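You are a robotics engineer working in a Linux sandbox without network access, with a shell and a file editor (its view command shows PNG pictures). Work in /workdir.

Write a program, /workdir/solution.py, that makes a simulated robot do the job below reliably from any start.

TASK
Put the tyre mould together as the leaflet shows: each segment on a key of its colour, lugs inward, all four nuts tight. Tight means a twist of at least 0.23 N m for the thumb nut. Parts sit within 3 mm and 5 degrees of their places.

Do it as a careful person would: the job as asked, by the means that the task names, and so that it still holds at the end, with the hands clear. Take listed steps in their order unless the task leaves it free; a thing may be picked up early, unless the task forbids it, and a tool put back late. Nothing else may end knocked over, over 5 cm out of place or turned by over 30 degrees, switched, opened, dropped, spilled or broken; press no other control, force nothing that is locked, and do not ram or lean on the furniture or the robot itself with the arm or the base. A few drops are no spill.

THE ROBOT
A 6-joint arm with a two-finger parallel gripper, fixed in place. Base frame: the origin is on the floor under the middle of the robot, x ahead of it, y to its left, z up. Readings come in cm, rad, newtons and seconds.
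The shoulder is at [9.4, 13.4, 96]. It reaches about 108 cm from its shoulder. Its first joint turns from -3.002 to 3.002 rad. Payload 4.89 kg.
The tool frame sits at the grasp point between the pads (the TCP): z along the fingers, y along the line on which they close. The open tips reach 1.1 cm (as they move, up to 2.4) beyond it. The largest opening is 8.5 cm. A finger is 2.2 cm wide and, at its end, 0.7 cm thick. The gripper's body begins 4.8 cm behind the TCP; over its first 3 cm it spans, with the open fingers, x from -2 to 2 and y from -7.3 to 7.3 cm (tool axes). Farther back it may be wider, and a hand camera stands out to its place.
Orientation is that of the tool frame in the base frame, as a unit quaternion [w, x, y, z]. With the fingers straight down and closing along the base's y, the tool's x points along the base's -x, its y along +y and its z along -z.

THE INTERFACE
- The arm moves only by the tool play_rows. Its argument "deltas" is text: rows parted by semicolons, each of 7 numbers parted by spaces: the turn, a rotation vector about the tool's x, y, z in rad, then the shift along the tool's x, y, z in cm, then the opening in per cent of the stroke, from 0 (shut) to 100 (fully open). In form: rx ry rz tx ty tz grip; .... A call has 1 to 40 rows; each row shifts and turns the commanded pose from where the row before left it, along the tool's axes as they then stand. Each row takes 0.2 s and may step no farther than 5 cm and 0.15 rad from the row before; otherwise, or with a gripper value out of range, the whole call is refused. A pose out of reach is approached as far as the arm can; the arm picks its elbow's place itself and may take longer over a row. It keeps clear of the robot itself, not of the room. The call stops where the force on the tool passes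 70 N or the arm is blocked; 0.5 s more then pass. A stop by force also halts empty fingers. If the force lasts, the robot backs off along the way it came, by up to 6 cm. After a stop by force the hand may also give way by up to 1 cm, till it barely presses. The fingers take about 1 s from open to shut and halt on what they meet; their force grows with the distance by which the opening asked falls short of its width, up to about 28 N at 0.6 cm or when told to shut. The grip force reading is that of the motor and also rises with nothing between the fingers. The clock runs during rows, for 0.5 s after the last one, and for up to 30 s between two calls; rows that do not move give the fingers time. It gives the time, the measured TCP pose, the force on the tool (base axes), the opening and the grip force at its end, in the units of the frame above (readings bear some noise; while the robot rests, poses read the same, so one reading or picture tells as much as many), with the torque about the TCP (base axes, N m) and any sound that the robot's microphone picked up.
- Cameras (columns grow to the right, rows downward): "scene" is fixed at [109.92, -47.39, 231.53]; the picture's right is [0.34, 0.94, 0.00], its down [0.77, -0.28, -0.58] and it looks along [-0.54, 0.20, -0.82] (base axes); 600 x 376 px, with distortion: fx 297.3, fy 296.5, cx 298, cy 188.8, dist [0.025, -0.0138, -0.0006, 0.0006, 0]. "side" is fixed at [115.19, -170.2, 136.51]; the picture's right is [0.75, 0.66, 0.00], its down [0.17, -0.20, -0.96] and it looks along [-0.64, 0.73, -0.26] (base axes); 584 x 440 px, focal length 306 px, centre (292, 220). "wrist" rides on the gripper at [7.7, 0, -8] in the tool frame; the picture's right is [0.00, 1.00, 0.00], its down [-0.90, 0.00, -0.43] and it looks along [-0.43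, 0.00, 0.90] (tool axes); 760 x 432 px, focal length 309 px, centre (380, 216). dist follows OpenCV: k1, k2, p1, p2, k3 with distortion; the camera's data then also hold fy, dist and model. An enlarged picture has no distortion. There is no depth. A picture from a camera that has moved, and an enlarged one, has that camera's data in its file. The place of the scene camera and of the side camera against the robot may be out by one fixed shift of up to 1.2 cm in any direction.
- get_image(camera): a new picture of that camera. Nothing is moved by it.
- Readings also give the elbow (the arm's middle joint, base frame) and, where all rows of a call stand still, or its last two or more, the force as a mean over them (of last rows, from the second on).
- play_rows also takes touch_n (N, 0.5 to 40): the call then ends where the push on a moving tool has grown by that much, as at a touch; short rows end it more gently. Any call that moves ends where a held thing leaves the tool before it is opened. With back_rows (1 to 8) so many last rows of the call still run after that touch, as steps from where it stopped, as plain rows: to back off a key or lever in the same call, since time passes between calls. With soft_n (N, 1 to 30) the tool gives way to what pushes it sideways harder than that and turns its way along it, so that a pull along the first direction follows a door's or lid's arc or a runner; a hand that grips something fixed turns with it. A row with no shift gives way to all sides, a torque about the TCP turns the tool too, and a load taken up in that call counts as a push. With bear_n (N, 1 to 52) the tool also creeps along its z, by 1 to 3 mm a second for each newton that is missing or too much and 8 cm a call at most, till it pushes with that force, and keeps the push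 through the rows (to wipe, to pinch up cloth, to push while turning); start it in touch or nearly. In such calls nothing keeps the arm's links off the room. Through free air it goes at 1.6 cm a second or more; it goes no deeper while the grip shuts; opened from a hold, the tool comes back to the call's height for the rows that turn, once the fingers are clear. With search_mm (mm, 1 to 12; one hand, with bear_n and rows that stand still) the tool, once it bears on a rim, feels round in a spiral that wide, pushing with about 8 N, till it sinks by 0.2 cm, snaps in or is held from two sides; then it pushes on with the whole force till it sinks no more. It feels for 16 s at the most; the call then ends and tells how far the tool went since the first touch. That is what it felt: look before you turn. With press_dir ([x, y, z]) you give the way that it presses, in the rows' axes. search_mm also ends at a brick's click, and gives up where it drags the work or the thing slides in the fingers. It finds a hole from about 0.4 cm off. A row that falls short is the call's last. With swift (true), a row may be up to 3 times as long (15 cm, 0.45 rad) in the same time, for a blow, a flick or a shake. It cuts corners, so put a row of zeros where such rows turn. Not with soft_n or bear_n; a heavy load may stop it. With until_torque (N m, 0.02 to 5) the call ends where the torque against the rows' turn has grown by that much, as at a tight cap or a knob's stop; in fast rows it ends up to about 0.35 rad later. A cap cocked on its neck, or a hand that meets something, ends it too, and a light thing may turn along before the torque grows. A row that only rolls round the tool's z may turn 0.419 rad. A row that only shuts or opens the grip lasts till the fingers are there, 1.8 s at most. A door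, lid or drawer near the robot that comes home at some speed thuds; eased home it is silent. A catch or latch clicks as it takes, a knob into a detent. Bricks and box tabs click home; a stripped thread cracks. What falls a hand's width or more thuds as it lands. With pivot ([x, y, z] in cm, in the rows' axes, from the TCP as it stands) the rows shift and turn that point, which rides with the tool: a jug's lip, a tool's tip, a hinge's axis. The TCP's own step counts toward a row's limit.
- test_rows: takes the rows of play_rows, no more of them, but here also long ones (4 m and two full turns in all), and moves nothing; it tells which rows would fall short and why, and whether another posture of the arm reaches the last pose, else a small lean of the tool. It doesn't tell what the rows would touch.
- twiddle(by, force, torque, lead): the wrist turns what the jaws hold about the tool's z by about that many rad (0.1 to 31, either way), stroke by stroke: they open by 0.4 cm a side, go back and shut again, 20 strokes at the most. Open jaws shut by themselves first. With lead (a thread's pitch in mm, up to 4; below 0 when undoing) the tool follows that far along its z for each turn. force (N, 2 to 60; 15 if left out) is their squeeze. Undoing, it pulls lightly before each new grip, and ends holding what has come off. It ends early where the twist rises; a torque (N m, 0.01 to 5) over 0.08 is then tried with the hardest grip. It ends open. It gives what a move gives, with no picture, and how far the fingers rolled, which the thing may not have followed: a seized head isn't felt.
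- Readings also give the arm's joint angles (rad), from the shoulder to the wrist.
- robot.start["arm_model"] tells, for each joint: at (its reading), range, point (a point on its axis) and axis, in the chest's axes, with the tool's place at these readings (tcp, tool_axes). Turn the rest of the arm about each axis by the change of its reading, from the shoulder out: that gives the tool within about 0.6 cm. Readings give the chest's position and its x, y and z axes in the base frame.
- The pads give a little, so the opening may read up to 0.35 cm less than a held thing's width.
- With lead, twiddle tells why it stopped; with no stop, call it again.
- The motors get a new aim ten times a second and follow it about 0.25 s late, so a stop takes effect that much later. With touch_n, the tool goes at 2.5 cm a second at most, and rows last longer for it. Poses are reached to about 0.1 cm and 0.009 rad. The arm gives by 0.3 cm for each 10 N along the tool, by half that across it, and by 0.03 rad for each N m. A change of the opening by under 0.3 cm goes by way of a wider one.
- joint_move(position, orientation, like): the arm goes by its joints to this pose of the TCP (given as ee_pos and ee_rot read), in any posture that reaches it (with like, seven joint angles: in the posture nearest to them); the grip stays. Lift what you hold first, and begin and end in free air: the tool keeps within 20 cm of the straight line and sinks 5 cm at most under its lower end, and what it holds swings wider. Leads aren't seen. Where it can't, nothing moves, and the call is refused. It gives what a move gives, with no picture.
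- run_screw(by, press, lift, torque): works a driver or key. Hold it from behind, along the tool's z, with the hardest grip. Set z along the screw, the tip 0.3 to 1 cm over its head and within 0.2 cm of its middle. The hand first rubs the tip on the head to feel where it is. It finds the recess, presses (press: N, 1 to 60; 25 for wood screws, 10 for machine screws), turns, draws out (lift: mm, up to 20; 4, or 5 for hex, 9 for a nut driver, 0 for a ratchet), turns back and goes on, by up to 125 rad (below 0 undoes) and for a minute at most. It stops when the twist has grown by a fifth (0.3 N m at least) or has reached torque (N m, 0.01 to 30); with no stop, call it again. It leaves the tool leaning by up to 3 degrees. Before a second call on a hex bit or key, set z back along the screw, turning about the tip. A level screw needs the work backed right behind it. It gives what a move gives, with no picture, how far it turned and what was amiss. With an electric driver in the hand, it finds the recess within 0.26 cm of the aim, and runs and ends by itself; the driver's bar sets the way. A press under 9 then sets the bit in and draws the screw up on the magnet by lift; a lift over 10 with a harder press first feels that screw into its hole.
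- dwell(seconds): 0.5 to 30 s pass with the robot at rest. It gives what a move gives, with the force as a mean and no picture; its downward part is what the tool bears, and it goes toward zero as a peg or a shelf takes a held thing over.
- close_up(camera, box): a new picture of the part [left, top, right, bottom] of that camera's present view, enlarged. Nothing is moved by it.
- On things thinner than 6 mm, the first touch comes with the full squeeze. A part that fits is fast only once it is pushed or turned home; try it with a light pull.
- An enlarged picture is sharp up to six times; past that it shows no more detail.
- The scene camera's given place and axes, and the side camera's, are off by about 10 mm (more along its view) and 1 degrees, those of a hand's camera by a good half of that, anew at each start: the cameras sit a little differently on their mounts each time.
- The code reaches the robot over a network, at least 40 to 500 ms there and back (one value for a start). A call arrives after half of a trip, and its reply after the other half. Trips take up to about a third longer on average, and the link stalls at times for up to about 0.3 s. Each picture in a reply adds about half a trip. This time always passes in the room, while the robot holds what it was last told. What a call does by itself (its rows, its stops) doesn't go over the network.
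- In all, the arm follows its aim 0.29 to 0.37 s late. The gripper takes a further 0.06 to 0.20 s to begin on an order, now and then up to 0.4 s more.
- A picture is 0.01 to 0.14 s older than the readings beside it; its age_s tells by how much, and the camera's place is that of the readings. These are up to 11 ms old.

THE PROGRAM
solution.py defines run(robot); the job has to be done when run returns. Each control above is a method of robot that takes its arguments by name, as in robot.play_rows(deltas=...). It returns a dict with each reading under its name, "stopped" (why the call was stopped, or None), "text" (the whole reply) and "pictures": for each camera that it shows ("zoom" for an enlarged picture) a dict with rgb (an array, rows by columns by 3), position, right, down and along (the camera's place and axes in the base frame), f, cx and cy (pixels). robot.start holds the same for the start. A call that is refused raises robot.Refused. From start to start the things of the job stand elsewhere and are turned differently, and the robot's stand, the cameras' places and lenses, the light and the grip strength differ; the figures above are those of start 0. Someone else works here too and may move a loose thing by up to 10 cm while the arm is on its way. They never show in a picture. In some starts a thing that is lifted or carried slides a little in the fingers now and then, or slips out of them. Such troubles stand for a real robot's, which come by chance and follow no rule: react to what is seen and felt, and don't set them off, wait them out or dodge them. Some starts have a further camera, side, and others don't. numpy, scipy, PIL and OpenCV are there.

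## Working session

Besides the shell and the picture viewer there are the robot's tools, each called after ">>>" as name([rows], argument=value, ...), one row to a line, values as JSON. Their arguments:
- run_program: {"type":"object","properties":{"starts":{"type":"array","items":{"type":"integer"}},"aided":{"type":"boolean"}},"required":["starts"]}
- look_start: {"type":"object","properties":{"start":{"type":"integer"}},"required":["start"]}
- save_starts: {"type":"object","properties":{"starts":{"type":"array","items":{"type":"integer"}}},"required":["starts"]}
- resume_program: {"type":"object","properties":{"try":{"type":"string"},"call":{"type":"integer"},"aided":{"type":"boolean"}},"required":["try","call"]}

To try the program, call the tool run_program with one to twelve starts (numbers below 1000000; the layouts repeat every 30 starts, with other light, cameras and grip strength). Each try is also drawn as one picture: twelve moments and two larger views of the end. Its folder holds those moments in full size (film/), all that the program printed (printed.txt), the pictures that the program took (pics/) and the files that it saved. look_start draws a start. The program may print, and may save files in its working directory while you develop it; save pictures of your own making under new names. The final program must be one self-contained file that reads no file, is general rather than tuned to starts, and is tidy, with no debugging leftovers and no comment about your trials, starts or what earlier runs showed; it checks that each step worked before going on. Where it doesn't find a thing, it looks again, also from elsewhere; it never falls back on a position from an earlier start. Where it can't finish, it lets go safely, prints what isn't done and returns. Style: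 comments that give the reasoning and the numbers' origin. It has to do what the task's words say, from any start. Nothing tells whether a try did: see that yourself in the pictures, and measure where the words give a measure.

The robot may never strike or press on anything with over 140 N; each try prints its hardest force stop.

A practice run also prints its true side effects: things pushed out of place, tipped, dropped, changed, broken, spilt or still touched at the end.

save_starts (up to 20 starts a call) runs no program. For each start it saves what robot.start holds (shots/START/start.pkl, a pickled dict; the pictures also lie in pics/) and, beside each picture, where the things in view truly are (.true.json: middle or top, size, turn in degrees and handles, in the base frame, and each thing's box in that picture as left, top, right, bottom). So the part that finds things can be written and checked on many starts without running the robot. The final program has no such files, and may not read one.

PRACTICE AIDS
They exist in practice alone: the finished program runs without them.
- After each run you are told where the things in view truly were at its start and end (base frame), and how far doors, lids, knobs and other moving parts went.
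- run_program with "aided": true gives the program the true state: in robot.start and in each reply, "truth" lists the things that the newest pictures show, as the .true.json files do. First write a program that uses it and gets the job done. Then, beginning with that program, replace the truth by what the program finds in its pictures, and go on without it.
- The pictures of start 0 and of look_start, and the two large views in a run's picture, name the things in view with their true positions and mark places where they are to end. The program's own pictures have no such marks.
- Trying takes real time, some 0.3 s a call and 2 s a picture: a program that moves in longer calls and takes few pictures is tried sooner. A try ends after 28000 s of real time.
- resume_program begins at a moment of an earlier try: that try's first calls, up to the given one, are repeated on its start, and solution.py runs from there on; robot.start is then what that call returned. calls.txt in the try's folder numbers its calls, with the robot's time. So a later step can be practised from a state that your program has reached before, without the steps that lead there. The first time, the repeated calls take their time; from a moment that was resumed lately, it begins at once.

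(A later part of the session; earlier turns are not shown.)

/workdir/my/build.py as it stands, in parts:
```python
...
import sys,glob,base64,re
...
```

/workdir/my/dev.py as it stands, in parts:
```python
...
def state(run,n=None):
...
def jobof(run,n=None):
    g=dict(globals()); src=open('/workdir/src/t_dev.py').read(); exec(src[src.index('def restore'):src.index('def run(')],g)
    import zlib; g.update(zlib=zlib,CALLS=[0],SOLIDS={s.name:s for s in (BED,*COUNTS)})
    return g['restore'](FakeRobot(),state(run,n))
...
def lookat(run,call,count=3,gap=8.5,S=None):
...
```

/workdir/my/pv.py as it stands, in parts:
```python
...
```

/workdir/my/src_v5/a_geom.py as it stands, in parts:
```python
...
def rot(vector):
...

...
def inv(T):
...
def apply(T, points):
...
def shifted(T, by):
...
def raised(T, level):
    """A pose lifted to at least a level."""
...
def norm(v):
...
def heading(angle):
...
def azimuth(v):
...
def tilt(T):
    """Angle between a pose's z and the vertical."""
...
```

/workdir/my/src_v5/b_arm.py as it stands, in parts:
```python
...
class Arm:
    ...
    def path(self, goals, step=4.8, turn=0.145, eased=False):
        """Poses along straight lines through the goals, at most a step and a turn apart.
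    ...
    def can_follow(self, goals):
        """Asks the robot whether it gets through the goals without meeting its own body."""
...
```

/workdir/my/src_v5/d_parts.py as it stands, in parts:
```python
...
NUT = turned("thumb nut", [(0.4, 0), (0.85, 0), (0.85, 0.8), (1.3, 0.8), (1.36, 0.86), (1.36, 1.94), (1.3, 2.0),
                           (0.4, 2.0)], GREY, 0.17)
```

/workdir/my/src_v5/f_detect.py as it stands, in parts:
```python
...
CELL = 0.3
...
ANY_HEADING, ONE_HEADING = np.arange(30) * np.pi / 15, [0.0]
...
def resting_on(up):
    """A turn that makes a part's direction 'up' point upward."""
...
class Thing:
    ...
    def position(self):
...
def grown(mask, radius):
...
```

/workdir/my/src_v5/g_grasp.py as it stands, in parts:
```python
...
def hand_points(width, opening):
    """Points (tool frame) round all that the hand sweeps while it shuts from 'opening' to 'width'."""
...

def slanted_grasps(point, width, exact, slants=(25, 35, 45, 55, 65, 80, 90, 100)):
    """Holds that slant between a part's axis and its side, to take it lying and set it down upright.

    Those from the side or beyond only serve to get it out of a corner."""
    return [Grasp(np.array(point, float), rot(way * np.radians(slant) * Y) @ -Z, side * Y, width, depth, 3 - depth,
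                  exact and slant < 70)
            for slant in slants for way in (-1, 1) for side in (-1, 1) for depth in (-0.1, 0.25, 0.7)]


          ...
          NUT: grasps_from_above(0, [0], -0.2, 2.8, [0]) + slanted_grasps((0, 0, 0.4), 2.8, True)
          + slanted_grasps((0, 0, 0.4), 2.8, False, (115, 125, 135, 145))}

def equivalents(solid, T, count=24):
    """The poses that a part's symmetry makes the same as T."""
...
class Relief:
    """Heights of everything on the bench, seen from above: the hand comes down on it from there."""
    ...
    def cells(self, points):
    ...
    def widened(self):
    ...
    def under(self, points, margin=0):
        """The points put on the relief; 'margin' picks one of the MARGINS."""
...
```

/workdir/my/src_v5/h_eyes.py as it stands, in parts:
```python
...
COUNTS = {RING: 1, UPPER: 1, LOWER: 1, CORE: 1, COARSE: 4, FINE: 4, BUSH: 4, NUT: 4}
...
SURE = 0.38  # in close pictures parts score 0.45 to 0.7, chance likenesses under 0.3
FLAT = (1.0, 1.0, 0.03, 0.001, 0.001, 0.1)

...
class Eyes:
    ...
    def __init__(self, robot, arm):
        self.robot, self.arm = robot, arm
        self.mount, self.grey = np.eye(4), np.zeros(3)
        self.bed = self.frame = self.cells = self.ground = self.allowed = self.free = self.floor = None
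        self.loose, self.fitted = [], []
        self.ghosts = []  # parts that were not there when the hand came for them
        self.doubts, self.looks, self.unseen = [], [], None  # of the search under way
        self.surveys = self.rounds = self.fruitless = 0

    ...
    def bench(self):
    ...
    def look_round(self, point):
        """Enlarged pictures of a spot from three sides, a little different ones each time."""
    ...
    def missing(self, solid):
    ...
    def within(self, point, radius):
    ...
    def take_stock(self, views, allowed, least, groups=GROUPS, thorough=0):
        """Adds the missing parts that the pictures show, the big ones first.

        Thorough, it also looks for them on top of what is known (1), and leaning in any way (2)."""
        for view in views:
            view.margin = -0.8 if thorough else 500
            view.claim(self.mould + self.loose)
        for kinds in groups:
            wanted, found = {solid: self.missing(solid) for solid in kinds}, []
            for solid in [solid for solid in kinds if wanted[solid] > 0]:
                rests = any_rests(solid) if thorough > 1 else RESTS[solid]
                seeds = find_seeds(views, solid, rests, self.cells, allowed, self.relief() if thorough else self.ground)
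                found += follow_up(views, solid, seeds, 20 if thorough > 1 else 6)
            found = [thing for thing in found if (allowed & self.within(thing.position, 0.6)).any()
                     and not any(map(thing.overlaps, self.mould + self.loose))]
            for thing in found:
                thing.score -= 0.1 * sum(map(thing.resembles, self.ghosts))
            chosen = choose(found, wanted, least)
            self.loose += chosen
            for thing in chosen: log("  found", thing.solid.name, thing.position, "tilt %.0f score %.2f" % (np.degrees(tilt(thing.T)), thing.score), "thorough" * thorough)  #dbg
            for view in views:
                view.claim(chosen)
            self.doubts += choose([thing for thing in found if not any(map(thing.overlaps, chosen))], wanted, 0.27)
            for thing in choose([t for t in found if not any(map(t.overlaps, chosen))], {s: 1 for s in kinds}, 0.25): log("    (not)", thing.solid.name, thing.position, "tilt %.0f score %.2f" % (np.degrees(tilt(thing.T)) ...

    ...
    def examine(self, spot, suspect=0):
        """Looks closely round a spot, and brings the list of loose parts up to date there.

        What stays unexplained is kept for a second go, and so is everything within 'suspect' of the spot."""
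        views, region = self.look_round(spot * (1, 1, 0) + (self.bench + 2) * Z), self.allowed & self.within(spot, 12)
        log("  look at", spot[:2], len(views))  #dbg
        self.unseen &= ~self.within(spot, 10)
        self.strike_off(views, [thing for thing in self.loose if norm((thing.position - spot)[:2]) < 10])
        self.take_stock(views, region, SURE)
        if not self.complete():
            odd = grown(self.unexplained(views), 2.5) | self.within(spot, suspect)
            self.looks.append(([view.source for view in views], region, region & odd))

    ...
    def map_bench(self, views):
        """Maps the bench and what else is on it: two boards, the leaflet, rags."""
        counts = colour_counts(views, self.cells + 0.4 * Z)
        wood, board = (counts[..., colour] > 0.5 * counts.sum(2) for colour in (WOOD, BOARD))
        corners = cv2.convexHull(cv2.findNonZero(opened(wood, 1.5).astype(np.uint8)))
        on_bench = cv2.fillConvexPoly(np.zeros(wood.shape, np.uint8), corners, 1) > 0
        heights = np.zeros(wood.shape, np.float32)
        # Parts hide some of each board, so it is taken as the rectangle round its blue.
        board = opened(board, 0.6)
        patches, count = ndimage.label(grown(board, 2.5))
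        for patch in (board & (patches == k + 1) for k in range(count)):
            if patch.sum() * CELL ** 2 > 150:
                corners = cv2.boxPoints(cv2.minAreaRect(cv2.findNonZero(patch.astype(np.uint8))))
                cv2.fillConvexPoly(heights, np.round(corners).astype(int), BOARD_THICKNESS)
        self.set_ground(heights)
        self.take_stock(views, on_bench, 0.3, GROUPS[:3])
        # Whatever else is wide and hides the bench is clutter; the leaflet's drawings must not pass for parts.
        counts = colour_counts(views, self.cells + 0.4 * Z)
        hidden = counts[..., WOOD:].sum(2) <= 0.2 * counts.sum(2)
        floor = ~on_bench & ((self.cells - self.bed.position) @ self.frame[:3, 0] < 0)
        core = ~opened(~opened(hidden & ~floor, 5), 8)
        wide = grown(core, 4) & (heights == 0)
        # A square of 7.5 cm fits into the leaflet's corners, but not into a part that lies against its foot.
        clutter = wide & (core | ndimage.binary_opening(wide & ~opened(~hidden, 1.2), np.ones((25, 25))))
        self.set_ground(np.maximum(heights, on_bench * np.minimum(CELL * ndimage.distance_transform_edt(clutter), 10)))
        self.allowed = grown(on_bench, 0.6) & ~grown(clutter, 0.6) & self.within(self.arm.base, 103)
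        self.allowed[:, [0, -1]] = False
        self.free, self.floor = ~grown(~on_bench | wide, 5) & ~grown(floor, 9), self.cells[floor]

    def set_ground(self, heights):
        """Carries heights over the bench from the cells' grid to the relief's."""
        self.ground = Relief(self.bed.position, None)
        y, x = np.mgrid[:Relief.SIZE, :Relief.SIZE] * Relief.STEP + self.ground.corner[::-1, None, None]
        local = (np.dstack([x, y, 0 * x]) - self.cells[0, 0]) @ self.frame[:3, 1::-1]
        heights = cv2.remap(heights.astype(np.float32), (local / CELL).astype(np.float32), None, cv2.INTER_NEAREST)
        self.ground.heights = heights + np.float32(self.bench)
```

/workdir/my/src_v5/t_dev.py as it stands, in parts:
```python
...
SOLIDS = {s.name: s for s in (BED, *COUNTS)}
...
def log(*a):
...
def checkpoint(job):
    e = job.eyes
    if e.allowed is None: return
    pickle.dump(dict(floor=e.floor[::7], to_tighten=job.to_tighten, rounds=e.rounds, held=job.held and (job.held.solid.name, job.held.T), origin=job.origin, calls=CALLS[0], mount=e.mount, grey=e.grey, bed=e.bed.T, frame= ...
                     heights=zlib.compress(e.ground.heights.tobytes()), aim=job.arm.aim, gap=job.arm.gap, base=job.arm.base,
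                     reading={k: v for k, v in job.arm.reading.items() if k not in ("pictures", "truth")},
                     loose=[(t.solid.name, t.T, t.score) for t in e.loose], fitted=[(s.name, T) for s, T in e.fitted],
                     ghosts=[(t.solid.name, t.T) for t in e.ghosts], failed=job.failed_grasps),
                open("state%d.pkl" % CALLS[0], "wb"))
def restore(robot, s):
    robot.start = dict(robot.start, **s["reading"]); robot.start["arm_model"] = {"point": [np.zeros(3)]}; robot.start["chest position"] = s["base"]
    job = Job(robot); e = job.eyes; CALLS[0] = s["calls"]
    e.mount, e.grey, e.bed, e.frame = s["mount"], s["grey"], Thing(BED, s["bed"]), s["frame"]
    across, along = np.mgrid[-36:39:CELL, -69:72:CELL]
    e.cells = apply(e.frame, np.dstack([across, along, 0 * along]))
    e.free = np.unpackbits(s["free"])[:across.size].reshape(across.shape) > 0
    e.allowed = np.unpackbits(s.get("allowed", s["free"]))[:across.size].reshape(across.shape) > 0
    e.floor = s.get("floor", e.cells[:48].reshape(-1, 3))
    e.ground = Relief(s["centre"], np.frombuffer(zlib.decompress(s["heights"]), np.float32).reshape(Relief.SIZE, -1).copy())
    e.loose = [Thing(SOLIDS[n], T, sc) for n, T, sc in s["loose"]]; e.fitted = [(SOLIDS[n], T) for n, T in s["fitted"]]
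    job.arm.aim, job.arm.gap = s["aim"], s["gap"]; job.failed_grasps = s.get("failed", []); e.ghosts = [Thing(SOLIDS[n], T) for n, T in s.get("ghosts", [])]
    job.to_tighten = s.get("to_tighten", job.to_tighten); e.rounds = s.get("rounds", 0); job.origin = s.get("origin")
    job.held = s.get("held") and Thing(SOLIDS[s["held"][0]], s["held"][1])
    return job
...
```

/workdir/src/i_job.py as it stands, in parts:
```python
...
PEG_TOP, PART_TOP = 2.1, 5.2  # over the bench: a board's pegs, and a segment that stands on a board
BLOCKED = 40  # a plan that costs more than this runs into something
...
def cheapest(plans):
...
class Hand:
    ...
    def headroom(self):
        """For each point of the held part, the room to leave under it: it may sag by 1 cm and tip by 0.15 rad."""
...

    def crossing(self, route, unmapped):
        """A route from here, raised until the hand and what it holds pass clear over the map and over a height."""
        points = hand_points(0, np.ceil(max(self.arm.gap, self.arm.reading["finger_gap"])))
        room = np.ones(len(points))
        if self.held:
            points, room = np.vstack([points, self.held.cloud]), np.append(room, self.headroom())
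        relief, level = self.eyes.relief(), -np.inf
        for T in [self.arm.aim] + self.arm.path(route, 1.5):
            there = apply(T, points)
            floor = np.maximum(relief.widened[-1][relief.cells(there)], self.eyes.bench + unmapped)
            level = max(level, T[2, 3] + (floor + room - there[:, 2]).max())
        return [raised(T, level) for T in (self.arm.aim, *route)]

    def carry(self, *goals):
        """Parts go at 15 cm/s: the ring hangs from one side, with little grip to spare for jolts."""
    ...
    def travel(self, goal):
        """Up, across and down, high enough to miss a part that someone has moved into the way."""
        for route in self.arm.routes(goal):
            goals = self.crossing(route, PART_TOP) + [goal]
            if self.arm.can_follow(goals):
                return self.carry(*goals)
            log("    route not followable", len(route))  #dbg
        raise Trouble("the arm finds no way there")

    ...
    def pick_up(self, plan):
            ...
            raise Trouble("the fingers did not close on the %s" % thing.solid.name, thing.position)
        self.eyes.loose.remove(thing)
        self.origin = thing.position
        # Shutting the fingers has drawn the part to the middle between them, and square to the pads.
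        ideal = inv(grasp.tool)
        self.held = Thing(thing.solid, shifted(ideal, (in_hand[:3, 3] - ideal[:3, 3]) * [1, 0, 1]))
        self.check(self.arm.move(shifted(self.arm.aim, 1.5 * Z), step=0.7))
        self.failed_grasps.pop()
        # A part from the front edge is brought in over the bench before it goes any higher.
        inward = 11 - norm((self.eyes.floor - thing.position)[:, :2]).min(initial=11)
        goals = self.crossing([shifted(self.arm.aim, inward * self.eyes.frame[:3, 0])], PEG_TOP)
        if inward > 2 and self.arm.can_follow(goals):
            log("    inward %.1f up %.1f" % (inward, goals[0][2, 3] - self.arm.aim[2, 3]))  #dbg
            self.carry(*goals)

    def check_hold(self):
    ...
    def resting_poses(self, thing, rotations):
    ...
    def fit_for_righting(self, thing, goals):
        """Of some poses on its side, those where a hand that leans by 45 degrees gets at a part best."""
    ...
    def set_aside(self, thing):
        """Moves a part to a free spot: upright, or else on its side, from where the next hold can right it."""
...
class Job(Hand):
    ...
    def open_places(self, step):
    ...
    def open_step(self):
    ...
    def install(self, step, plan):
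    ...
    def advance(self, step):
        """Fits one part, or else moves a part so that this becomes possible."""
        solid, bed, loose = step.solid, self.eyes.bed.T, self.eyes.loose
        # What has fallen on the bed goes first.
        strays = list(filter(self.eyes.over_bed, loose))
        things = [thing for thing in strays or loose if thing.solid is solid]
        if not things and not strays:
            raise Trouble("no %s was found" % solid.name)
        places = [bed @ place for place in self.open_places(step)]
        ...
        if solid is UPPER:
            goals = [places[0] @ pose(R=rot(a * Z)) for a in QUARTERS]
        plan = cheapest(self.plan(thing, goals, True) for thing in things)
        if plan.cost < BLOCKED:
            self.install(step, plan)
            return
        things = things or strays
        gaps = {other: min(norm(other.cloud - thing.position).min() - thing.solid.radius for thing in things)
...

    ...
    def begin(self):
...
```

View /workdir/my/a.png

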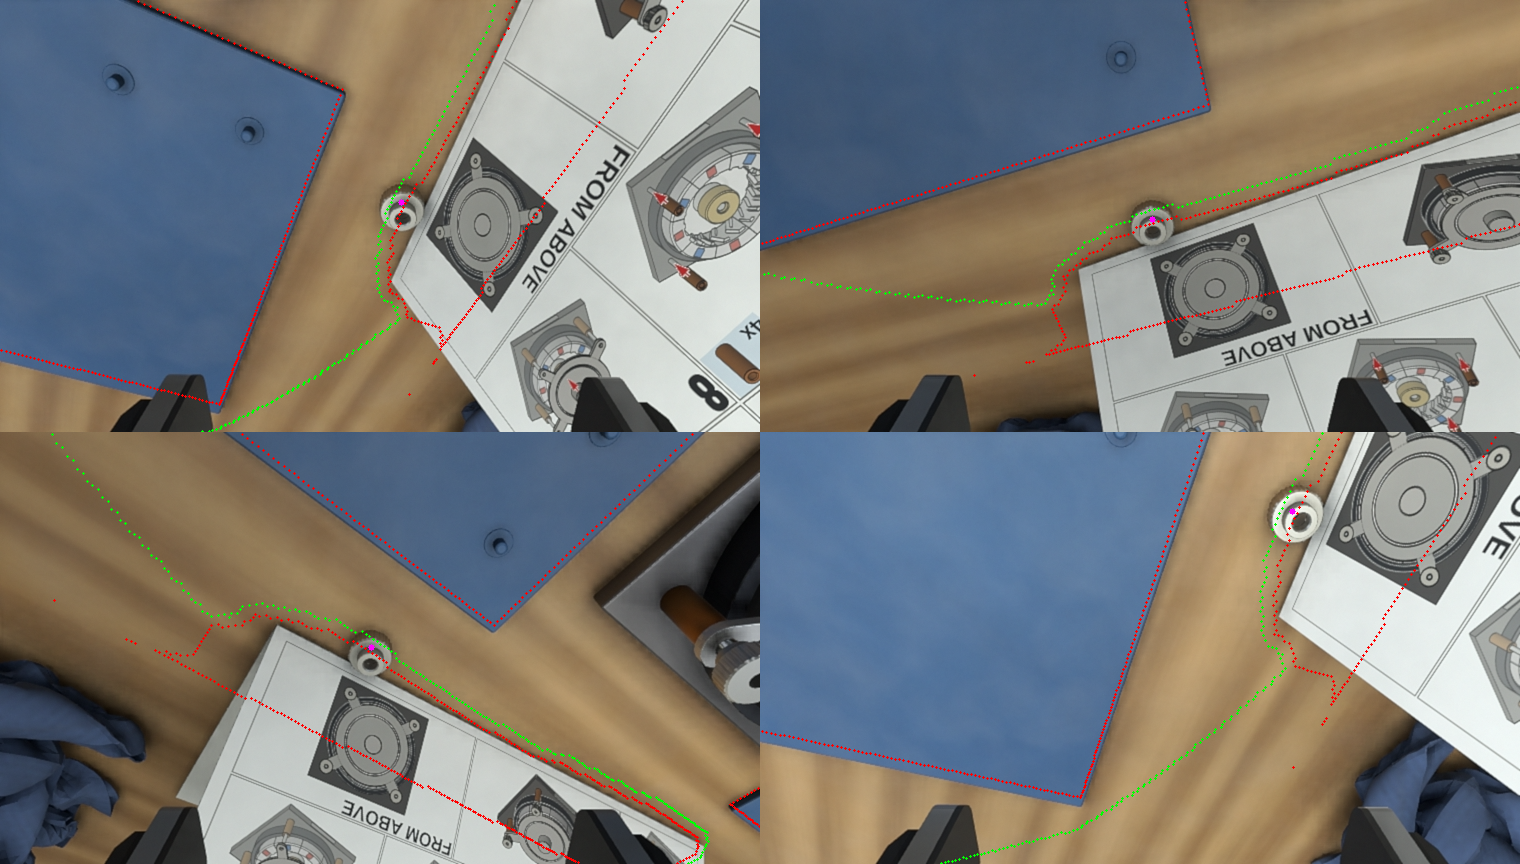

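```bash
cd /workdir; python3 - <<'E'
def sub(f,*pairs):
    s=open(f).read()
    for a,b in pairs:
        assert s.count(a)==1,(f,a)
        s=s.replace(a,b)
    open(f,'w').write(s)
sub('src/g_grasp.py',
('def slanted_grasps(point, width, exact, slants=(25, 35, 45, 55, 65, 80, 90, 100)):','def slanted_grasps(point, width, exact, slants=(25, 35, 45, 55, 65, 80, 90, 100), depths=(-0.1, 0.25, 0.7)):'),
('for side in (-1, 1) for depth in (-0.1, 0.25, 0.7)]','for side in (-1, 1) for depth in depths]'),
('''          + slanted_grasps((0, 0, 0.4), 2.8, False, (115, 125, 135, 145))}''',
 '''          # Upside down, the corner of a leaning fingertip goes down beside the head, to 0.2 cm over the bench.
          + slanted_grasps((0, 0, -0.45), 2.8, False, (115, 125, 135, 145), [0.65])}'''))
sub('src/h_eyes.py',
('self.bed = self.frame = self.cells = self.ground = self.allowed = self.free = self.floor = None',
 'self.bed = self.frame = self.cells = None\n        self.bare = self.ground = None  # the bench with its boards, and with the clutter too\n        self.allowed = self.free = self.floor = None  # where a part may lie, where one may be put, and the drop in front'),
('self.relief() if thorough else self.ground)','self.relief() if thorough else self.bare)'),
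('''        views, region = self.look_round(spot * (1, 1, 0) + (self.bench + 2) * Z), self.allowed & self.within(spot, 12)
''','''        views = self.look_round(spot * (1, 1, 0) + (self.bench + 2) * Z)
        # Close pictures can tell a part from the clutter that it touches, whose mapped outline may be 1 cm out.
        region = (self.allowed | grown(self.allowed, 1.5) & (self.ground.under(self.cells, 2)[..., 2] > self.bench + 0.1)) & self.within(spot, 12)
'''),
('''        self.set_ground(heights)
        self.take_stock''','''        self.bare = self.ground = self.as_relief(heights)
        self.take_stock'''),
('''        self.set_ground(np.maximum(heights, on_bench * np.minimum(CELL * ndimage.distance_transform_edt(clutter), 10)))''',
 '''        self.ground = self.as_relief(np.maximum(heights, on_bench * np.minimum(CELL * ndimage.distance_transform_edt(clutter), 10)))'''),
('''    def set_ground(self, heights):
        """Carries heights over the bench from the cells' grid to the relief's."""
        self.ground = Relief(self.bed.position, None)
        y, x = np.mgrid[:Relief.SIZE, :Relief.SIZE] * Relief.STEP + self.ground.corner[::-1, None, None]
''','''    def from_edge(self, point):
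        """How far a point is from the bench's front edge, up to SAFE_INSIDE."""
        return norm((self.floor - point)[:, :2]).min(initial=SAFE_INSIDE)

    def as_relief(self, heights):
        """Carries heights over the bench from the cells' grid to a relief's."""
        relief = Relief(self.bed.position, None)
        y, x = np.mgrid[:Relief.SIZE, :Relief.SIZE] * Relief.STEP + relief.corner[::-1, None, None]
'''),
('''        self.ground.heights = heights + np.float32(self.bench)''','''        relief.heights = heights + np.float32(self.bench)
        return relief'''),
('FLAT = (1.0,','SAFE_INSIDE = 11  # a part that falls from carrying height bounces less far than this\nFLAT = (1.0,'))
sub('src/i_job.py',
('''    def crossing(self, route, unmapped):
        """A route from here, raised until the hand and what it holds pass clear over the map and over a height."""
        points = hand_points(0, np.ceil(max(self.arm.gap, self.arm.reading["finger_gap"])))
        room = np.ones(len(points))
        if self.held:
            points, room = np.vstack([points, self.held.cloud]), np.append(room, self.headroom())
        relief, level = self.eyes.relief(), -np.inf
        for T in [self.arm.aim] + self.arm.path(route, 1.5):
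            there = apply(T, points)
            floor = np.maximum(relief.widened[-1][relief.cells(there)], self.eyes.bench + unmapped)
            level = max(level, T[2, 3] + (floor + room - there[:, 2]).max())
        return [raised(T, level) for T in (self.arm.aim, *route)]
''','''    def crossing(self, relief, route, low=False):
        """A route from here, raised until the hand and what it holds pass clear over the relief.

        It also clears a part that someone has moved into the way; a low one only just clears the boards' pegs."""
        points = hand_points(0, np.ceil(max(self.arm.gap, self.arm.reading["finger_gap"])))
        room = np.ones(len(points))
        if self.held:
            points, room = np.vstack([points, self.held.cloud]), np.append(room, self.headroom())
        margin, unmapped, room = (2, PEG_TOP, 0.6) if low else (4, PART_TOP, room)
        level = -np.inf
        for T in [self.arm.aim] + self.arm.path(route, 0.8 if low else 1.5):
            there = apply(T, points)
            floor = np.maximum(relief.under(there, margin)[:, 2], self.eyes.bench + unmapped)
            level = max(level, T[2, 3] + (floor + room - there[:, 2]).max())
        return [raised(T, level) for T in (self.arm.aim, *route)]
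'''),
('goals = self.crossing(route, PART_TOP) + [goal]','goals = self.crossing(self.eyes.relief(), route) + [goal]'),
('''        # A part from the front edge is brought in over the bench before it goes any higher.
        inward = 11 - norm((self.eyes.floor - thing.position)[:, :2]).min(initial=11)
        goals = self.crossing([shifted(self.arm.aim, inward * self.eyes.frame[:3, 0])], PEG_TOP)
        if inward > 2 and self.arm.can_follow(goals):
            log("    inward %.1f up %.1f" % (inward, goals[0][2, 3] - self.arm.aim[2, 3]))  #dbg
            self.carry(*goals)
''','''        if self.eyes.from_edge(self.origin) < SAFE_INSIDE - 2:
            self.bring_inward()

    def bring_inward(self):
        """Takes a part away from the bench's edge before it goes any higher, by the way that best trades height for distance."""
        relief, start, inward = self.eyes.relief(), self.arm.aim, azimuth(self.eyes.frame[:3, 0])
        shifts = [length * heading(np.array(inward + turn)) for length in (2, 4, 6, 8, 10) for turn in (0, -0.5, 0.5, -1, 1)]
        routes = [self.crossing(relief, [shifted(start, shift)], low=True) for shift in shifts]
        costs = [route[0][2, 3] - 0.6 * self.eyes.from_edge(self.origin + shift) + 0.05 * norm(shift)
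                 for shift, route in zip(shifts, routes)]
        route = routes[np.argmin(costs)]
        log("    inward from %.1f to %.1f up %.1f" % (self.eyes.from_edge(self.origin), self.eyes.from_edge(self.origin + shifts[np.argmin(costs)]), route[0][2, 3] - start[2, 3]))  #dbg
        if self.arm.can_follow(route):
            self.carry(*route)
'''),
('''        plan = cheapest(self.plan(thing, goals, True) for thing in things)
        if plan.cost < BLOCKED:
            self.install(step, plan)
            return
''','''        plans = [plan for plan in (self.plan(thing, goals, True) for thing in things) if plan.cost < BLOCKED]
        if plans:
            # Parts at the edge go last, when their way inward is freer.
            self.install(step, min(plans, key=lambda plan: plan.cost - 0.4 * self.eyes.from_edge(plan.thing.position)))
            return
'''))
sub('src/t_dev.py',
('''    e.loose = [Thing(SOLIDS[n], T, sc)''','''    e.bare = Relief(s["centre"], np.where(cv2.morphologyEx((np.abs(e.ground.heights - e.bench - 0.8) < 0.01).astype(np.uint8), cv2.MORPH_OPEN, np.ones((9, 9))) > 0, e.bench + 0.8, e.bench).astype(np.float32))
    e.loose = [Thing(SOLIDS[n], T, sc)'''),
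('floor=e.floor[::7]','floor=e.floor[e.floor.shape[0] % 3::3].astype(np.float32)'))
E
grep -n "set_ground" src/* ; cat > my/t28.py <<'E'
exec(open('/workdir/my/dev.py').read())
run='041_start23'; S=state(run,653); job=jobof(run,653); e=job.eyes
e.loose=[]; e.unseen=e.allowed.copy(); e.look_round=lambda p: lookat(run,663,S=S); t=time.time()
e.examine(np.array([88.47,46.78,75.17]),12); print(time.time()-t)
# the inward move
class A:
    def __init__(s,job): s.job=job
for run,c,at in (('041_start15',203,(6.84,55.57)),('041_start15',181,(7.1,53.9)),('041_start23',599,(45.3,32.4)),('041_start23',576,(63.2,24.8))):
    job=jobof(run,c); e=job.eyes; th=min(e.loose,key=lambda t:norm(t.position[:2]-at)); step=job.open_step()
    goals=[T@step.release for p in job.open_places(step) for T in equivalents(step.solid,e.bed.T@p) if T[2,2]>0]
    plan=job.plan(th,goals,True); job.arm.aim=shifted(plan.part@plan.grasp.tool,1.5*Z); job.arm.gap=0; job.arm.reading['finger_gap']=plan.grasp.width
    e.loose.remove(th); job.held=Thing(th.solid,inv(plan.grasp.tool)); job.origin=th.position; job.arm.can_follow=lambda r:False
    t=time.time(); job.bring_inward(); print('   took %.1f'%(time.time()-t))
job=jobof('041_start23',643); th=job.eyes.loose[0]; print(th.position)
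goals=job.resting_poses(th,[rot(a*Z)@resting_on(X) for a in ANY_HEADING[::2]]); p=job.plan(th,job.fit_for_righting(th,goals),False); print(p.cost,np.degrees(np.arccos(-(p.part@p.grasp.tool)[2,2])))
E
python3 my/t28.py; grep -B6 "did not close" runs/021_start8/log.txt | sed 's/  */ /g' | cut -c1-130
```

```text
  look at [88.47 46.78] 3
  found thumb nut [89.171 47.963 75.002] tilt 180 score 0.55 
3.8721537590026855
    inward from 5.7 to 11.0 up 0.4
   took 0.1
    inward from 4.8 to 11.0 up 0.4
   took 0.1
    inward from 1.6 to 8.6 up 1.2
   took 0.1
    inward from 8.8 to 11.0 up 0.4
   took 0.1
[88.558 47.046 74.995]
5.490847459632827 46.484084810157945
#586 aside: thumb nut [0. 0. 1.] cost inf
#586 aside: thumb nut [1. 0. 0.] cost 17.4
#586 pick: cost 17.4 opening 4.3 [77.37 36.26 75.04] lean 36 t 815.7
#589 inspect: moved [-0.15 -0.17 0.2 ] tilt 179.8 score 0.47 judged 0.42
#594 feel: short 0.00 [-0.05 0. -0. ] F [ 0.2 -0.2 0.8] 
#595 grip: gap 0.02 for 2.80 F [-1. -2.8 9.9] in hand [-0.21 0.05 2.13]
#596 TROUBLE the fingers did not close on the thumb nut [76.69 34.69 77.36]
--
#606 aside: thumb nut [0. 0. 1.] cost inf
#606 aside: thumb nut [1. 0. 0.] cost 5.9
#606 pick: cost 5.9 opening 4.3 [77.8 37.2 75.1] lean 35 t 842.2
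#609 inspect: moved [-0.1 -0.03 0.02] tilt 179.5 score 0.47 judged 0.40
#614 feel: short 0.07 [ 0. -0.02 -0.07] F [ 0.2 -0.6 -0.3] 
#615 grip: gap 1.53 for 2.80 F [-1.6 -0.9 8.4] in hand [-0.18 -0.02 2.19]
#616 TROUBLE the fingers did not close on the thumb nut [76.51 36.42 77.32]
```

```bash
cd /workdir; grep -l "found thumb nut.*tilt 1[78][0-9]" runs/*/log.txt | tr '\n' ' '; cat > my/s_x.py <<'E'
job.begin()
for nut in [t for t in job.eyes.loose if t.solid is NUT and t.T[2, 2] < -0.9]:
    for _ in range(3):
        print("nut", nut.position, "tilt %.0f" % np.degrees(tilt(nut.T)))
        if nut.T[2, 2] > 0.9: break
        try:
            job.set_aside(nut); nut = job.eyes.loose[-1]
        except Trouble as t:
            print("Trouble", t); break
print({s.name: job.eyes.missing(s) for s in COUNTS if job.eyes.missing(s)})
for seg in sorted(job.eyes.loose, key=lambda t: job.eyes.from_edge(t.position))[:3]:
    try: job.set_aside(seg)
    except Trouble as t: print("Trouble", t); break
E
python3 my/build.py dev my/s_x.py
```

```text
runs/021_start8/log.txt runs/041_start23/log.txt 
```

>>> run_program(starts=[8,23,38,53], aided=true)

```text
start 8: the program ran to its end; ended at 310 s after 214 calls; force stops 0; side effects: none; picture: runs/042_start8/film.png
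truly, at the start (base frame, cm): keyed bed middle [51.6, 36.2, 78.4], turned -44.0 degrees; lower sidewall plate middle [77.8, 15.1, 75.9], turned -45.0 degrees; bead core middle [35.2, 25.2, 75.1], turned 118.0 degrees; closing ring middle [77.8, 15.1, 76.0], turned -45.0 degrees; upper sidewall plate middle [30.7, 70.4, 76.6], turned -155.0 degrees; coarse tread segment middle [29.8, 40.5, 77.0], turned 147.0 degrees; fine tread segment middle [65.2, 8.1, 77.0], turned -45.0 degrees; coarse tread segment middle [25.5, 35.4, 77.0], turned 135.0 degrees; fine tread segment middle [76.2, -9.2, 76.2], turned -19.0 degrees; coarse tread segment middle [25.4, 49.6, 77.0], turned 37.0 degrees; fine tread segment middle [60.8, 3.7, 77.0], turned -45.0 degrees; coarse tread segment middle [40.0, 49.7, 77.0], turned 93.0 degrees; fine tread segment middle [67.6, -3.0, 77.0], turned -45.0 degrees; distance bush middle [42.4, 18.4, 76.2], turned -21.0 degrees; distance bush middle [43.1, 61.3, 77.0], turned 58.0 degrees; distance bush middle [63.2, 45.7, 76.2], turned 80.0 degrees
truly, at the end (base frame, cm): keyed bed middle [51.6, 36.2, 78.4], turned -44.0 degrees; lower sidewall plate middle [77.8, 15.1, 75.9], turned -45.0 degrees; bead core middle [46.5, 71.2, 75.1], turned 132.0 degrees; closing ring middle [77.8, 15.1, 76.0], turned -45.0 degrees; upper sidewall plate middle [30.7, 70.4, 76.6], turned -155.0 degrees; coarse tread segment middle [29.8, 40.5, 77.0], turned 147.0 degrees; fine tread segment middle [65.2, 8.1, 77.0], turned -45.0 degrees; coarse tread segment middle [5.0, 62.9, 76.2], turned 126.0 degrees; fine tread segment middle [76.2, -9.2, 76.2], turned -19.0 degrees; coarse tread segment middle [25.4, 49.6, 77.0], turned 37.0 degrees; fine tread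 segment middle [60.8, 3.7, 77.0], turned -45.0 degrees; coarse tread segment middle [40.0, 49.7, 77.0], turned 93.0 degrees; fine tread segment middle [67.6, -3.0, 77.0], turned -45.0 degrees; distance bush middle [75.7, -0.7, 77.0], turned -44.0 degrees; distance bush middle [43.1, 61.3, 77.0], turned 58.0 degrees; thumb nut middle [60.8, 21.2, 75.9], turned 90.0 degrees
nut [77.38 36.26 75.04] tilt 179
Trouble the fingers met something
{}
real 500 cpu 83 robot 310 MB 486

start 23: the program ran to its end; ended at 332 s after 237 calls; force stops 0; side effects: none; picture: runs/042_start23/film.png
truly, at the start (base frame, cm): keyed bed middle [60.1, 46.0, 78.4], turned -45.0 degrees; lower sidewall plate middle [88.4, 25.7, 75.9], turned -45.0 degrees; bead core middle [54.9, 70.3, 75.9], turned -75.0 degrees; closing ring middle [88.4, 25.7, 76.0], turned -45.0 degrees; upper sidewall plate middle [39.8, 75.2, 76.7], turned -45.0 degrees; coarse tread segment middle [9.5, 68.5, 76.2], turned 126.0 degrees; fine tread segment middle [68.7, 13.7, 77.0], turned 161.0 degrees; coarse tread segment middle [38.1, 53.1, 77.0], turned 39.0 degrees; fine tread segment middle [79.7, 14.2, 77.0], turned -27.0 degrees; coarse tread segment middle [16.1, 73.3, 76.2], turned 128.0 degrees; fine tread segment middle [85.3, 0.2, 76.2], turned 85.0 degrees; coarse tread segment middle [19.3, 61.6, 76.9], turned -121.0 degrees; fine tread segment middle [55.6, 27.9, 76.2], turned 108.0 degrees; distance bush middle [41.9, 59.3, 77.0], turned -1.0 degrees; distance bush middle [67.1, 60.5, 76.2], turned 170.0 degrees; distance bush middle [26.1, 82.1, 76.2], turned 50.0 degrees
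truly, at the end (base frame, cm): keyed bed middle [60.1, 46.0, 78.4], turned -45.0 degrees; lower sidewall plate middle [88.4, 25.7, 75.9], turned -45.0 degrees; bead core middle [54.9, 70.3, 75.9], turned -75.0 degrees; closing ring middle [88.4, 25.7, 76.0], turned -45.0 degrees; upper sidewall plate middle [39.8, 75.2, 76.7], turned -45.0 degrees; coarse tread segment middle [9.4, 79.6, 76.2], turned 126.0 degrees; fine tread segment middle [68.7, 13.7, 77.0], turned 161.0 degrees; coarse tread segment middle [38.1, 53.1, 77.0], turned 39.0 degrees; fine tread segment middle [79.7, 14.2, 77.0], turned -27.0 degrees; coarse tread segment middle [16.1, 73.3, 76.2], turned 128.0 degrees; fine tread segment middle [85.3, 0.2, 76.2], turned 85.0 degrees; coarse tread segment middle [90.4, 6.4, 76.2], turned -162.0 degrees; fine tread segment middle [55.6, 27.9, 76.2], turned 108.0 degrees; distance bush middle [41.9, 59.3, 77.0], turned -1.0 degrees; distance bush middle [67.1, 60.5, 76.2], turned 170.0 degrees; distance bush middle [26.1, 82.1, 76.2], turned 50.0 degrees
nut [88.56 47.02 74.99] tilt 178
nut [88.56 47.02 74.99] tilt 178
nut [88.56 47.02 74.99] tilt 178
{}
real 550 cpu 99 robot 332 MB 498

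start 38: the program ran to its end; ended at 310 s after 193 calls; force stops 0; side effects: none; picture: runs/042_start38/film.png
truly, at the start (base frame, cm): keyed bed middle [51.6, 36.2, 78.4], turned -44.0 degrees; lower sidewall plate middle [77.8, 15.1, 75.9], turned -45.0 degrees; bead core middle [35.2, 25.2, 75.1], turned 118.0 degrees; closing ring middle [77.8, 15.1, 76.0], turned -45.0 degrees; upper sidewall plate middle [30.7, 70.4, 76.6], turned -155.0 degrees; coarse tread segment middle [29.8, 40.5, 77.0], turned 147.0 degrees; fine tread segment middle [65.2, 8.1, 77.0], turned -45.0 degrees; coarse tread segment middle [25.5, 35.4, 77.0], turned 135.0 degrees; fine tread segment middle [76.2, -9.2, 76.2], turned -19.0 degrees; coarse tread segment middle [25.4, 49.6, 77.0], turned 37.0 degrees; fine tread segment middle [60.8, 3.7, 77.0], turned -45.0 degrees; coarse tread segment middle [40.0, 49.7, 77.0], turned 93.0 degrees; fine tread segment middle [67.6, -3.0, 77.0], turned -45.0 degrees; distance bush middle [33.0, 46.6, 77.0], turned -138.0 degrees; distance bush middle [42.4, 18.4, 76.2], turned -21.0 degrees; distance bush middle [43.1, 61.3, 77.0], turned 58.0 degrees
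truly, at the end (base frame, cm): keyed bed middle [51.6, 36.2, 78.4], turned -44.0 degrees; lower sidewall plate middle [77.8, 15.1, 75.9], turned -45.0 degrees; bead core middle [46.4, 71.6, 75.1], turned 130.0 degrees; closing ring middle [77.8, 15.1, 76.0], turned -45.0 degrees; upper sidewall plate middle [30.7, 70.4, 76.6], turned -155.0 degrees; coarse tread segment middle [29.8, 40.5, 77.0], turned 147.0 degrees; fine tread segment middle [65.2, 8.1, 77.0], turned -45.0 degrees; coarse tread segment middle [4.9, 62.9, 76.2], turned 126.0 degrees; fine tread segment middle [76.2, -9.2, 76.2], turned -19.0 degrees; coarse tread segment middle [25.4, 49.6, 77.0], turned 37.0 degrees; fine tread segment middle [60.8, 3.7, 77.0], turned -45.0 degrees; coarse tread segment middle [40.0, 49.7, 77.0], turned 93.0 degrees; fine tread segment middle [67.6, -3.0, 77.0], turned -45.0 degrees; distance bush middle [33.0, 46.6, 77.0], turned -138.0 degrees; distance bush middle [82.4, -4.0, 76.2], turned -29.0 degrees; distance bush middle [43.1, 61.3, 77.0], turned 58.0 degrees
nut [77.4  36.38 75.06] tilt 179
Trouble the thumb nut slipped out
{'thumb nut': 1}
real 484 cpu 64 robot 310 MB 471

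start 53: the program ran to its end; ended at 378 s after 239 calls; force stops 0; side effects: none; picture: runs/042_start53/film.png
truly, at the start (base frame, cm): keyed bed middle [60.1, 46.0, 78.4], turned -45.0 degrees; lower sidewall plate middle [88.4, 25.7, 75.9], turned -45.0 degrees; bead core middle [54.9, 70.3, 75.9], turned -75.0 degrees; closing ring middle [88.4, 25.7, 76.0], turned -45.0 degrees; upper sidewall plate middle [39.8, 75.2, 76.7], turned -45.0 degrees; coarse tread segment middle [9.5, 68.5, 76.2], turned 126.0 degrees; fine tread segment middle [68.7, 13.7, 77.0], turned 161.0 degrees; coarse tread segment middle [38.1, 53.1, 77.0], turned 39.0 degrees; fine tread segment middle [79.7, 14.2, 77.0], turned -27.0 degrees; coarse tread segment middle [16.1, 73.3, 76.2], turned 128.0 degrees; fine tread segment middle [85.3, 0.2, 76.2], turned 85.0 degrees; coarse tread segment middle [19.3, 61.6, 76.9], turned -121.0 degrees; fine tread segment middle [55.6, 27.9, 76.2], turned 108.0 degrees; distance bush middle [41.9, 59.3, 77.0], turned -1.0 degrees; distance bush middle [67.1, 60.5, 76.2], turned 170.0 degrees; distance bush middle [26.1, 82.1, 76.2], turned 50.0 degrees
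truly, at the end (base frame, cm): keyed bed middle [60.1, 46.0, 78.4], turned -45.0 degrees; lower sidewall plate middle [88.4, 25.7, 75.9], turned -45.0 degrees; bead core middle [54.9, 70.3, 75.9], turned -75.0 degrees; closing ring middle [88.4, 25.7, 76.0], turned -45.0 degrees; upper sidewall plate middle [39.8, 75.2, 76.7], turned -45.0 degrees; coarse tread segment middle [9.5, 79.7, 76.2], turned 126.0 degrees; fine tread segment middle [68.7, 13.7, 77.0], turned 161.0 degrees; coarse tread segment middle [38.1, 53.1, 77.0], turned 39.0 degrees; fine tread segment middle [79.7, 14.2, 77.0], turned -27.0 degrees; coarse tread segment middle [16.1, 73.3, 76.2], turned 128.0 degrees; fine tread segment middle [85.3, 0.2, 76.2], turned 85.0 degrees; coarse tread segment middle [90.7, 6.0, 76.2], turned -162.0 degrees; fine tread segment middle [55.6, 27.9, 76.2], turned 108.0 degrees; distance bush middle [41.9, 59.3, 77.0], turned -1.0 degrees; distance bush middle [67.1, 60.5, 76.2], turned 170.0 degrees; distance bush middle [26.1, 82.1, 76.2], turned 50.0 degrees
nut [88.52 46.92 75.05] tilt 179
nut [ 8.81 79.94 75.42] tilt 90
nut [ 3.86 84.76 75.07] tilt 0
{}
real 619 cpu 94 robot 378 MB 486
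```

```bash
cd /workdir; for r in 8 38 23 53; do echo == $r; awk '/aside/{on=1} on' runs/042_start$r/log.txt | sed 's/  */ /g' | cut -c1-140 | head -24; done; grep -i "nut" runs/042_start8/pics/$(ls runs/042_start8/pics | grep true | tail -1) | head -0; python3 my/pv.py 042_start8 125 142
```

```text
== 8
#146 aside: thumb nut [0. 0. 1.] cost inf
#146 aside: thumb nut [1. 0. 0.] cost 4.6
#146 pick: cost 4.6 opening 4.3 [77.38 36.26 75.04] lean 46 t 184.3
#149 inspect: moved [-0.07 -0.03 -0.03] tilt 178.9 score 0.58 judged 0.52
#154 feel: short 1.67 [-0.03 0.06 -1.67] F [ 0.2 -0.8 0.8] touch
#154 aside: bead core [0. 0. 1.] cost 1.5
#154 pick: cost 1.5 opening 6.9 [35.15 25.14 75.14] lean 1 t 206.0
#157 inspect: moved [0.04 0. 0.02] tilt 0.6 score 0.69 judged 0.59
#162 feel: short -0.11 [ 0.01 -0.03 0.11] F [ 0.7 -0.1 -0.4] 
#163 grip: gap 5.24 for 5.40 F [ 0.1 -0.2 0.1] in hand [-0.01 -0.03 1.41]
#164 inward from 4.4 to 11.0 up 1.1
#169 hold: moved [-0. -0. -0.01] turned [0.17 0.11 0. ] score 0.66 gap 5.24
#172 feel: short 0.85 [ 0.06 -0.11 -0.85] F [-0.6 1.1 -2.8] touch
#174 aside: coarse segment [0. 0. 1.] cost 1.8
#174 pick: cost 1.8 opening 4.4 [25.3 35.15 77.07] lean 1 t 242.6
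#177 inspect: moved [-0.03 0.04 -0. ] tilt 0.6 score 0.64 judged 0.61
#182 feel: short 0.02 [-0.05 0.1 -0.02] F [-0.4 -0.7 -0.1] 
#183 grip: gap 2.92 for 2.90 F [ 0.5 0.7 -0.3] in hand [-0.1 0.17 2.28]
#184 inward from 4.4 to 9.8 up 0.4
#189 hold: moved [ 0.02 0.11 -0.03] turned [ 1.98 -0.33 0.5 ] score 0.62 gap 2.92
#192 feel: short 0.90 [-0.01 0.1 -0.9 ] F [0.7 0.6 0.8] touch
#194 aside: bush [0. 0. 1.] cost 1.2
#194 pick: cost 1.2 opening 3.3 [42.39 18.37 76.31] lean 0 t 275.9
#197 inspect: moved [ 0.08 0.03 -0.03] tilt 0.2 score 0.75 judged 0.59
== 38
#121 aside: thumb nut [0. 0. 1.] cost inf
#121 aside: thumb nut [1. 0. 0.] cost 5.1
#121 pick: cost 5.1 opening 4.3 [77.4 36.38 75.06] lean 46 t 168.7
#124 inspect: moved [-0.04 -0.02 -0.02] tilt 179.0 score 0.59 judged 0.53
#129 feel: short -0.04 [-0.01 0. 0.04] F [ 0.6 -0.4 0.2] 
#130 grip: gap 2.75 for 2.80 F [-0.2 -0.2 0.3] in hand [-0.29 -0.01 2.01]
#133 aside: bead core [0. 0. 1.] cost 1.5
#133 pick: cost 1.5 opening 6.9 [35.17 25.22 75.15] lean 0 t 197.7
#136 inspect: moved [0.01 0.01 0.02] tilt 0.3 score 0.74 judged 0.64
#141 feel: short -0.10 [-0.05 -0.05 0.1 ] F [-0.4 -0.1 -0.1] 
#142 grip: gap 5.39 for 5.40 F [0.8 0.4 0.3] in hand [ 0.07 -0.01 1.42]
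#143 inward from 4.4 to 11.0 up 1.1
#148 hold: moved [-0.01 0.04 0.06] turned [ 0.02 0.13 -0. ] score 0.71 gap 5.39
#151 feel: short 0.80 [ 0.07 -0.05 -0.8 ] F [-0.2 0.1 -2.1] touch
#153 aside: bush [0. 0. 1.] cost 1.4
#153 pick: cost 1.4 opening 3.3 [42.42 18.48 76.31] lean 0 t 236.2
#156 inspect: moved [-0. 0.01 -0.03] tilt 0.0 score 0.79 judged 0.60
#161 feel: short -0.03 [ 0.04 -0.09 0.03] F [0.1 0.9 0.2] 
#162 grip: gap 1.69 for 1.80 F [0. 0.7 0.1] in hand [-0.02 -0.11 2.89]
#163 inward from 4.6 to 11.0 up 1.1
#168 hold: moved [0.05 0.03 0.02] turned [ 0.04 0.06 -0. ] score 0.67 gap 1.69
#171 feel: short 0.83 [ 0.04 -0.03 -0.83] F [-0.1 -0.1 -0.1] touch
#173 aside: coarse segment [0. 0. 1.] cost 1.7
#173 pick: cost 1.7 opening 4.4 [25.44 35.36 77.04] lean 6 t 272.2
== 23
#175 aside: thumb nut [0. 0. 1.] cost inf
#175 aside: thumb nut [1. 0. 0.] cost 60.9
#175 aside: thumb nut [-1. -0. -0.] cost 60.2
#175 aside: thumb nut [0. 0. 1.] cost inf
#175 aside: thumb nut [1. 0. 0.] cost 60.9
#175 aside: thumb nut [-1. -0. -0.] cost 60.2
#175 aside: thumb nut [0. 0. 1.] cost inf
#175 aside: thumb nut [1. 0. 0.] cost 60.9
#175 aside: thumb nut [-1. -0. -0.] cost 60.2
#175 aside: coarse segment [0. 0. 1.] cost 0.6
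#175 pick: cost 0.6 opening 4.4 [ 9.16 68.41 76.19] lean 0 t 220.8
#178 inspect: moved [ 0.03 0.05 -0.02] tilt 0.5 score 0.58 judged 0.58
#183 feel: short -0.08 [ 0. -0.04 0.08] F [-0.9 0.5 0.8] 
#184 grip: gap 2.87 for 2.90 F [-0.3 -0.9 0.6] in hand [0.04 0.22 2.17]
#185 inward from 1.5 to 11.0 up 3.4
#190 hold: moved [ 0.02 0.02 -0.04] turned [0.92 1.47 0.03] score 0.60 gap 2.87
#193 feel: short 0.82 [ 0.02 0.05 -0.82] F [-0.2 -0.6 -2.1] touch
#195 aside: thumb nut [0. 0. 1.] cost 1.8
#195 pick: cost 1.8 opening 4.3 [45.27 32.38 75.06] lean 5 t 260.2
#198 inspect: moved [0.02 0.06 0.01] tilt 5.3 score 0.53 judged 0.48
#203 feel: short 0.03 [-0.04 -0.05 -0.03] F [-0.1 -0.1 -0.1] 
#204 grip: gap 2.75 for 2.80 F [-0.7 0.4 0.1] in hand [0.07 0.02 2.2 ]
#205 inward from 1.6 to 11.0 up 1.3
#211 hold: moved [-0.04 0. -0.07] turned [ 0.4 -4.93 0. ] score 0.42 gap 2.75
== 53
#137 aside: thumb nut [0. 0. 1.] cost inf
#137 aside: thumb nut [1. 0. 0.] cost 11.0
#137 pick: cost 11.0 opening 4.3 [88.52 46.92 75.05] lean 55 t 185.9
#140 inspect: moved [ 0.03 -0.03 -0.01] tilt 179.1 score 0.61 judged 0.51
#145 feel: short 0.25 [-0.02 0. -0.25] F [0.4 0.3 3.3] 
#146 grip: gap 2.74 for 2.80 F [1.1 3. 4.2] in hand [-0.55 -0.02 2.12]
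#153 hold: moved [-0.04 0.07 0. ] turned [-0.02 -0.01 -0.03] score 0.52 gap 2.74
#156 feel: short 0.91 [-0.09 -0.08 -0.91] F [0.5 0.2 0.5] touch
#158 aside: thumb nut [0. 0. 1.] cost 3.6
#158 pick: cost 3.6 opening 4.3 [ 8.81 79.94 75.42] lean 45 t 240.0
#161 inspect: moved [-0.05 -0.25 0.02] tilt 90.0 score 0.42 judged 0.30
#166 feel: short 0.08 [ 0.1 -0.01 -0.08] F [ 0.3 -0.6 0.4] 
#167 grip: gap 2.68 for 2.80 F [ 0.4 0.3 -0.6] in hand [-0.27 -0.05 2.52]
#172 hold: moved [ 0.09 -0.02 0. ] turned [-0.02 0.04 -0.02] score 0.54 gap 2.68
#175 feel: short 0.89 [-0.02 -0.03 -0.89] F [ 0.1 -1. 0. ] touch
#177 aside: coarse segment [0. 0. 1.] cost 0.6
#177 pick: cost 0.6 opening 4.4 [ 9.19 68.33 76.18] lean 1 t 276.0
#180 inspect: moved [-0.01 0.03 -0.01] tilt 0.9 score 0.61 judged 0.60
#185 feel: short 0.04 [ 0. 0.01 -0.04] F [-0.5 0.5 -0.4] 
#186 grip: gap 2.91 for 2.90 F [ 0.1 1.3 -0.7] in hand [-0. 0.19 2.3 ]
#187 inward from 1.5 to 11.0 up 3.6
#192 hold: moved [ 0.11 0.13 -0.17] turned [-0.54 -0.06 -0.13] score 0.72 gap 2.91
#195 feel: short 0.90 [ 0.05 -0.02 -0.9 ] F [ 0.3 -0.2 -2.7] touch
#197 aside: thumb nut [0. 0. 1.] cost 1.8
56 56 [(125, 145), (128, 148), (131, 152), (134, 155), (137, 158), (140, 161)]grep: runs/042_start8/pics/: Is a directory
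```

```bash
cd /workdir; python3 my/pv.py 042_start8 149 149 >/dev/null; cp my/a.png my/b.png; python3 my/pv.py 042_start38 124 124 > /dev/null;  cp my/a.png my/c.png; python3 my/pv.py 042_start53 140 140 153 153; python3 - <<'E'
import cv2,numpy as np,json,glob
a,b,c=[cv2.imread(f'/workdir/my/{k}.png') for k in 'abc']
cv2.imwrite('/workdir/my/a.png',np.vstack([np.hstack([b[:,:760],c[:,:760]]),a]))
E
sed -n 128,134p runs/042_start38/calls.txt; ls runs/042_start38 runs/042_start8 | head -30; grep "found" runs/042_start38/log.txt | grep -i "nut\|bush"
```

```text
56 56 [(140, 161), (153, 177)]
128 187.1 s play_rows
129 189.2 s play_rows
130 190.8 s play_rows
131 192.3 s play_rows
132 192.6 s test_rows
133 197.7 s play_rows
134 198.3 s test_rows
runs/042_start38:
calls.txt
film
film.png
log.txt
pics
printed.txt
solution.py

runs/042_start8:
calls.txt
film
film.png
log.txt
pics
printed.txt
solution.py
#49   found bush [33.   46.65 77.07] tilt 0 score 0.63 
#58   found bush [42.42 18.48 76.31] tilt 0 score 0.65 
#67   found thumb nut [70.2  29.91 75.92] tilt 1 score 0.65 
#67   found thumb nut [77.4  36.38 75.06] tilt 179 score 0.64 
#76   found bush [63.16 45.75 76.31] tilt 0 score 0.64 
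#85   found thumb nut [60.77 21.27 75.98] tilt 2 score 0.68 
#94   found thumb nut [53.6  10.72 75.93] tilt 3 score 0.68 
#103   found bush [43.04 61.35 77.08] tilt 0 score 0.62 
```

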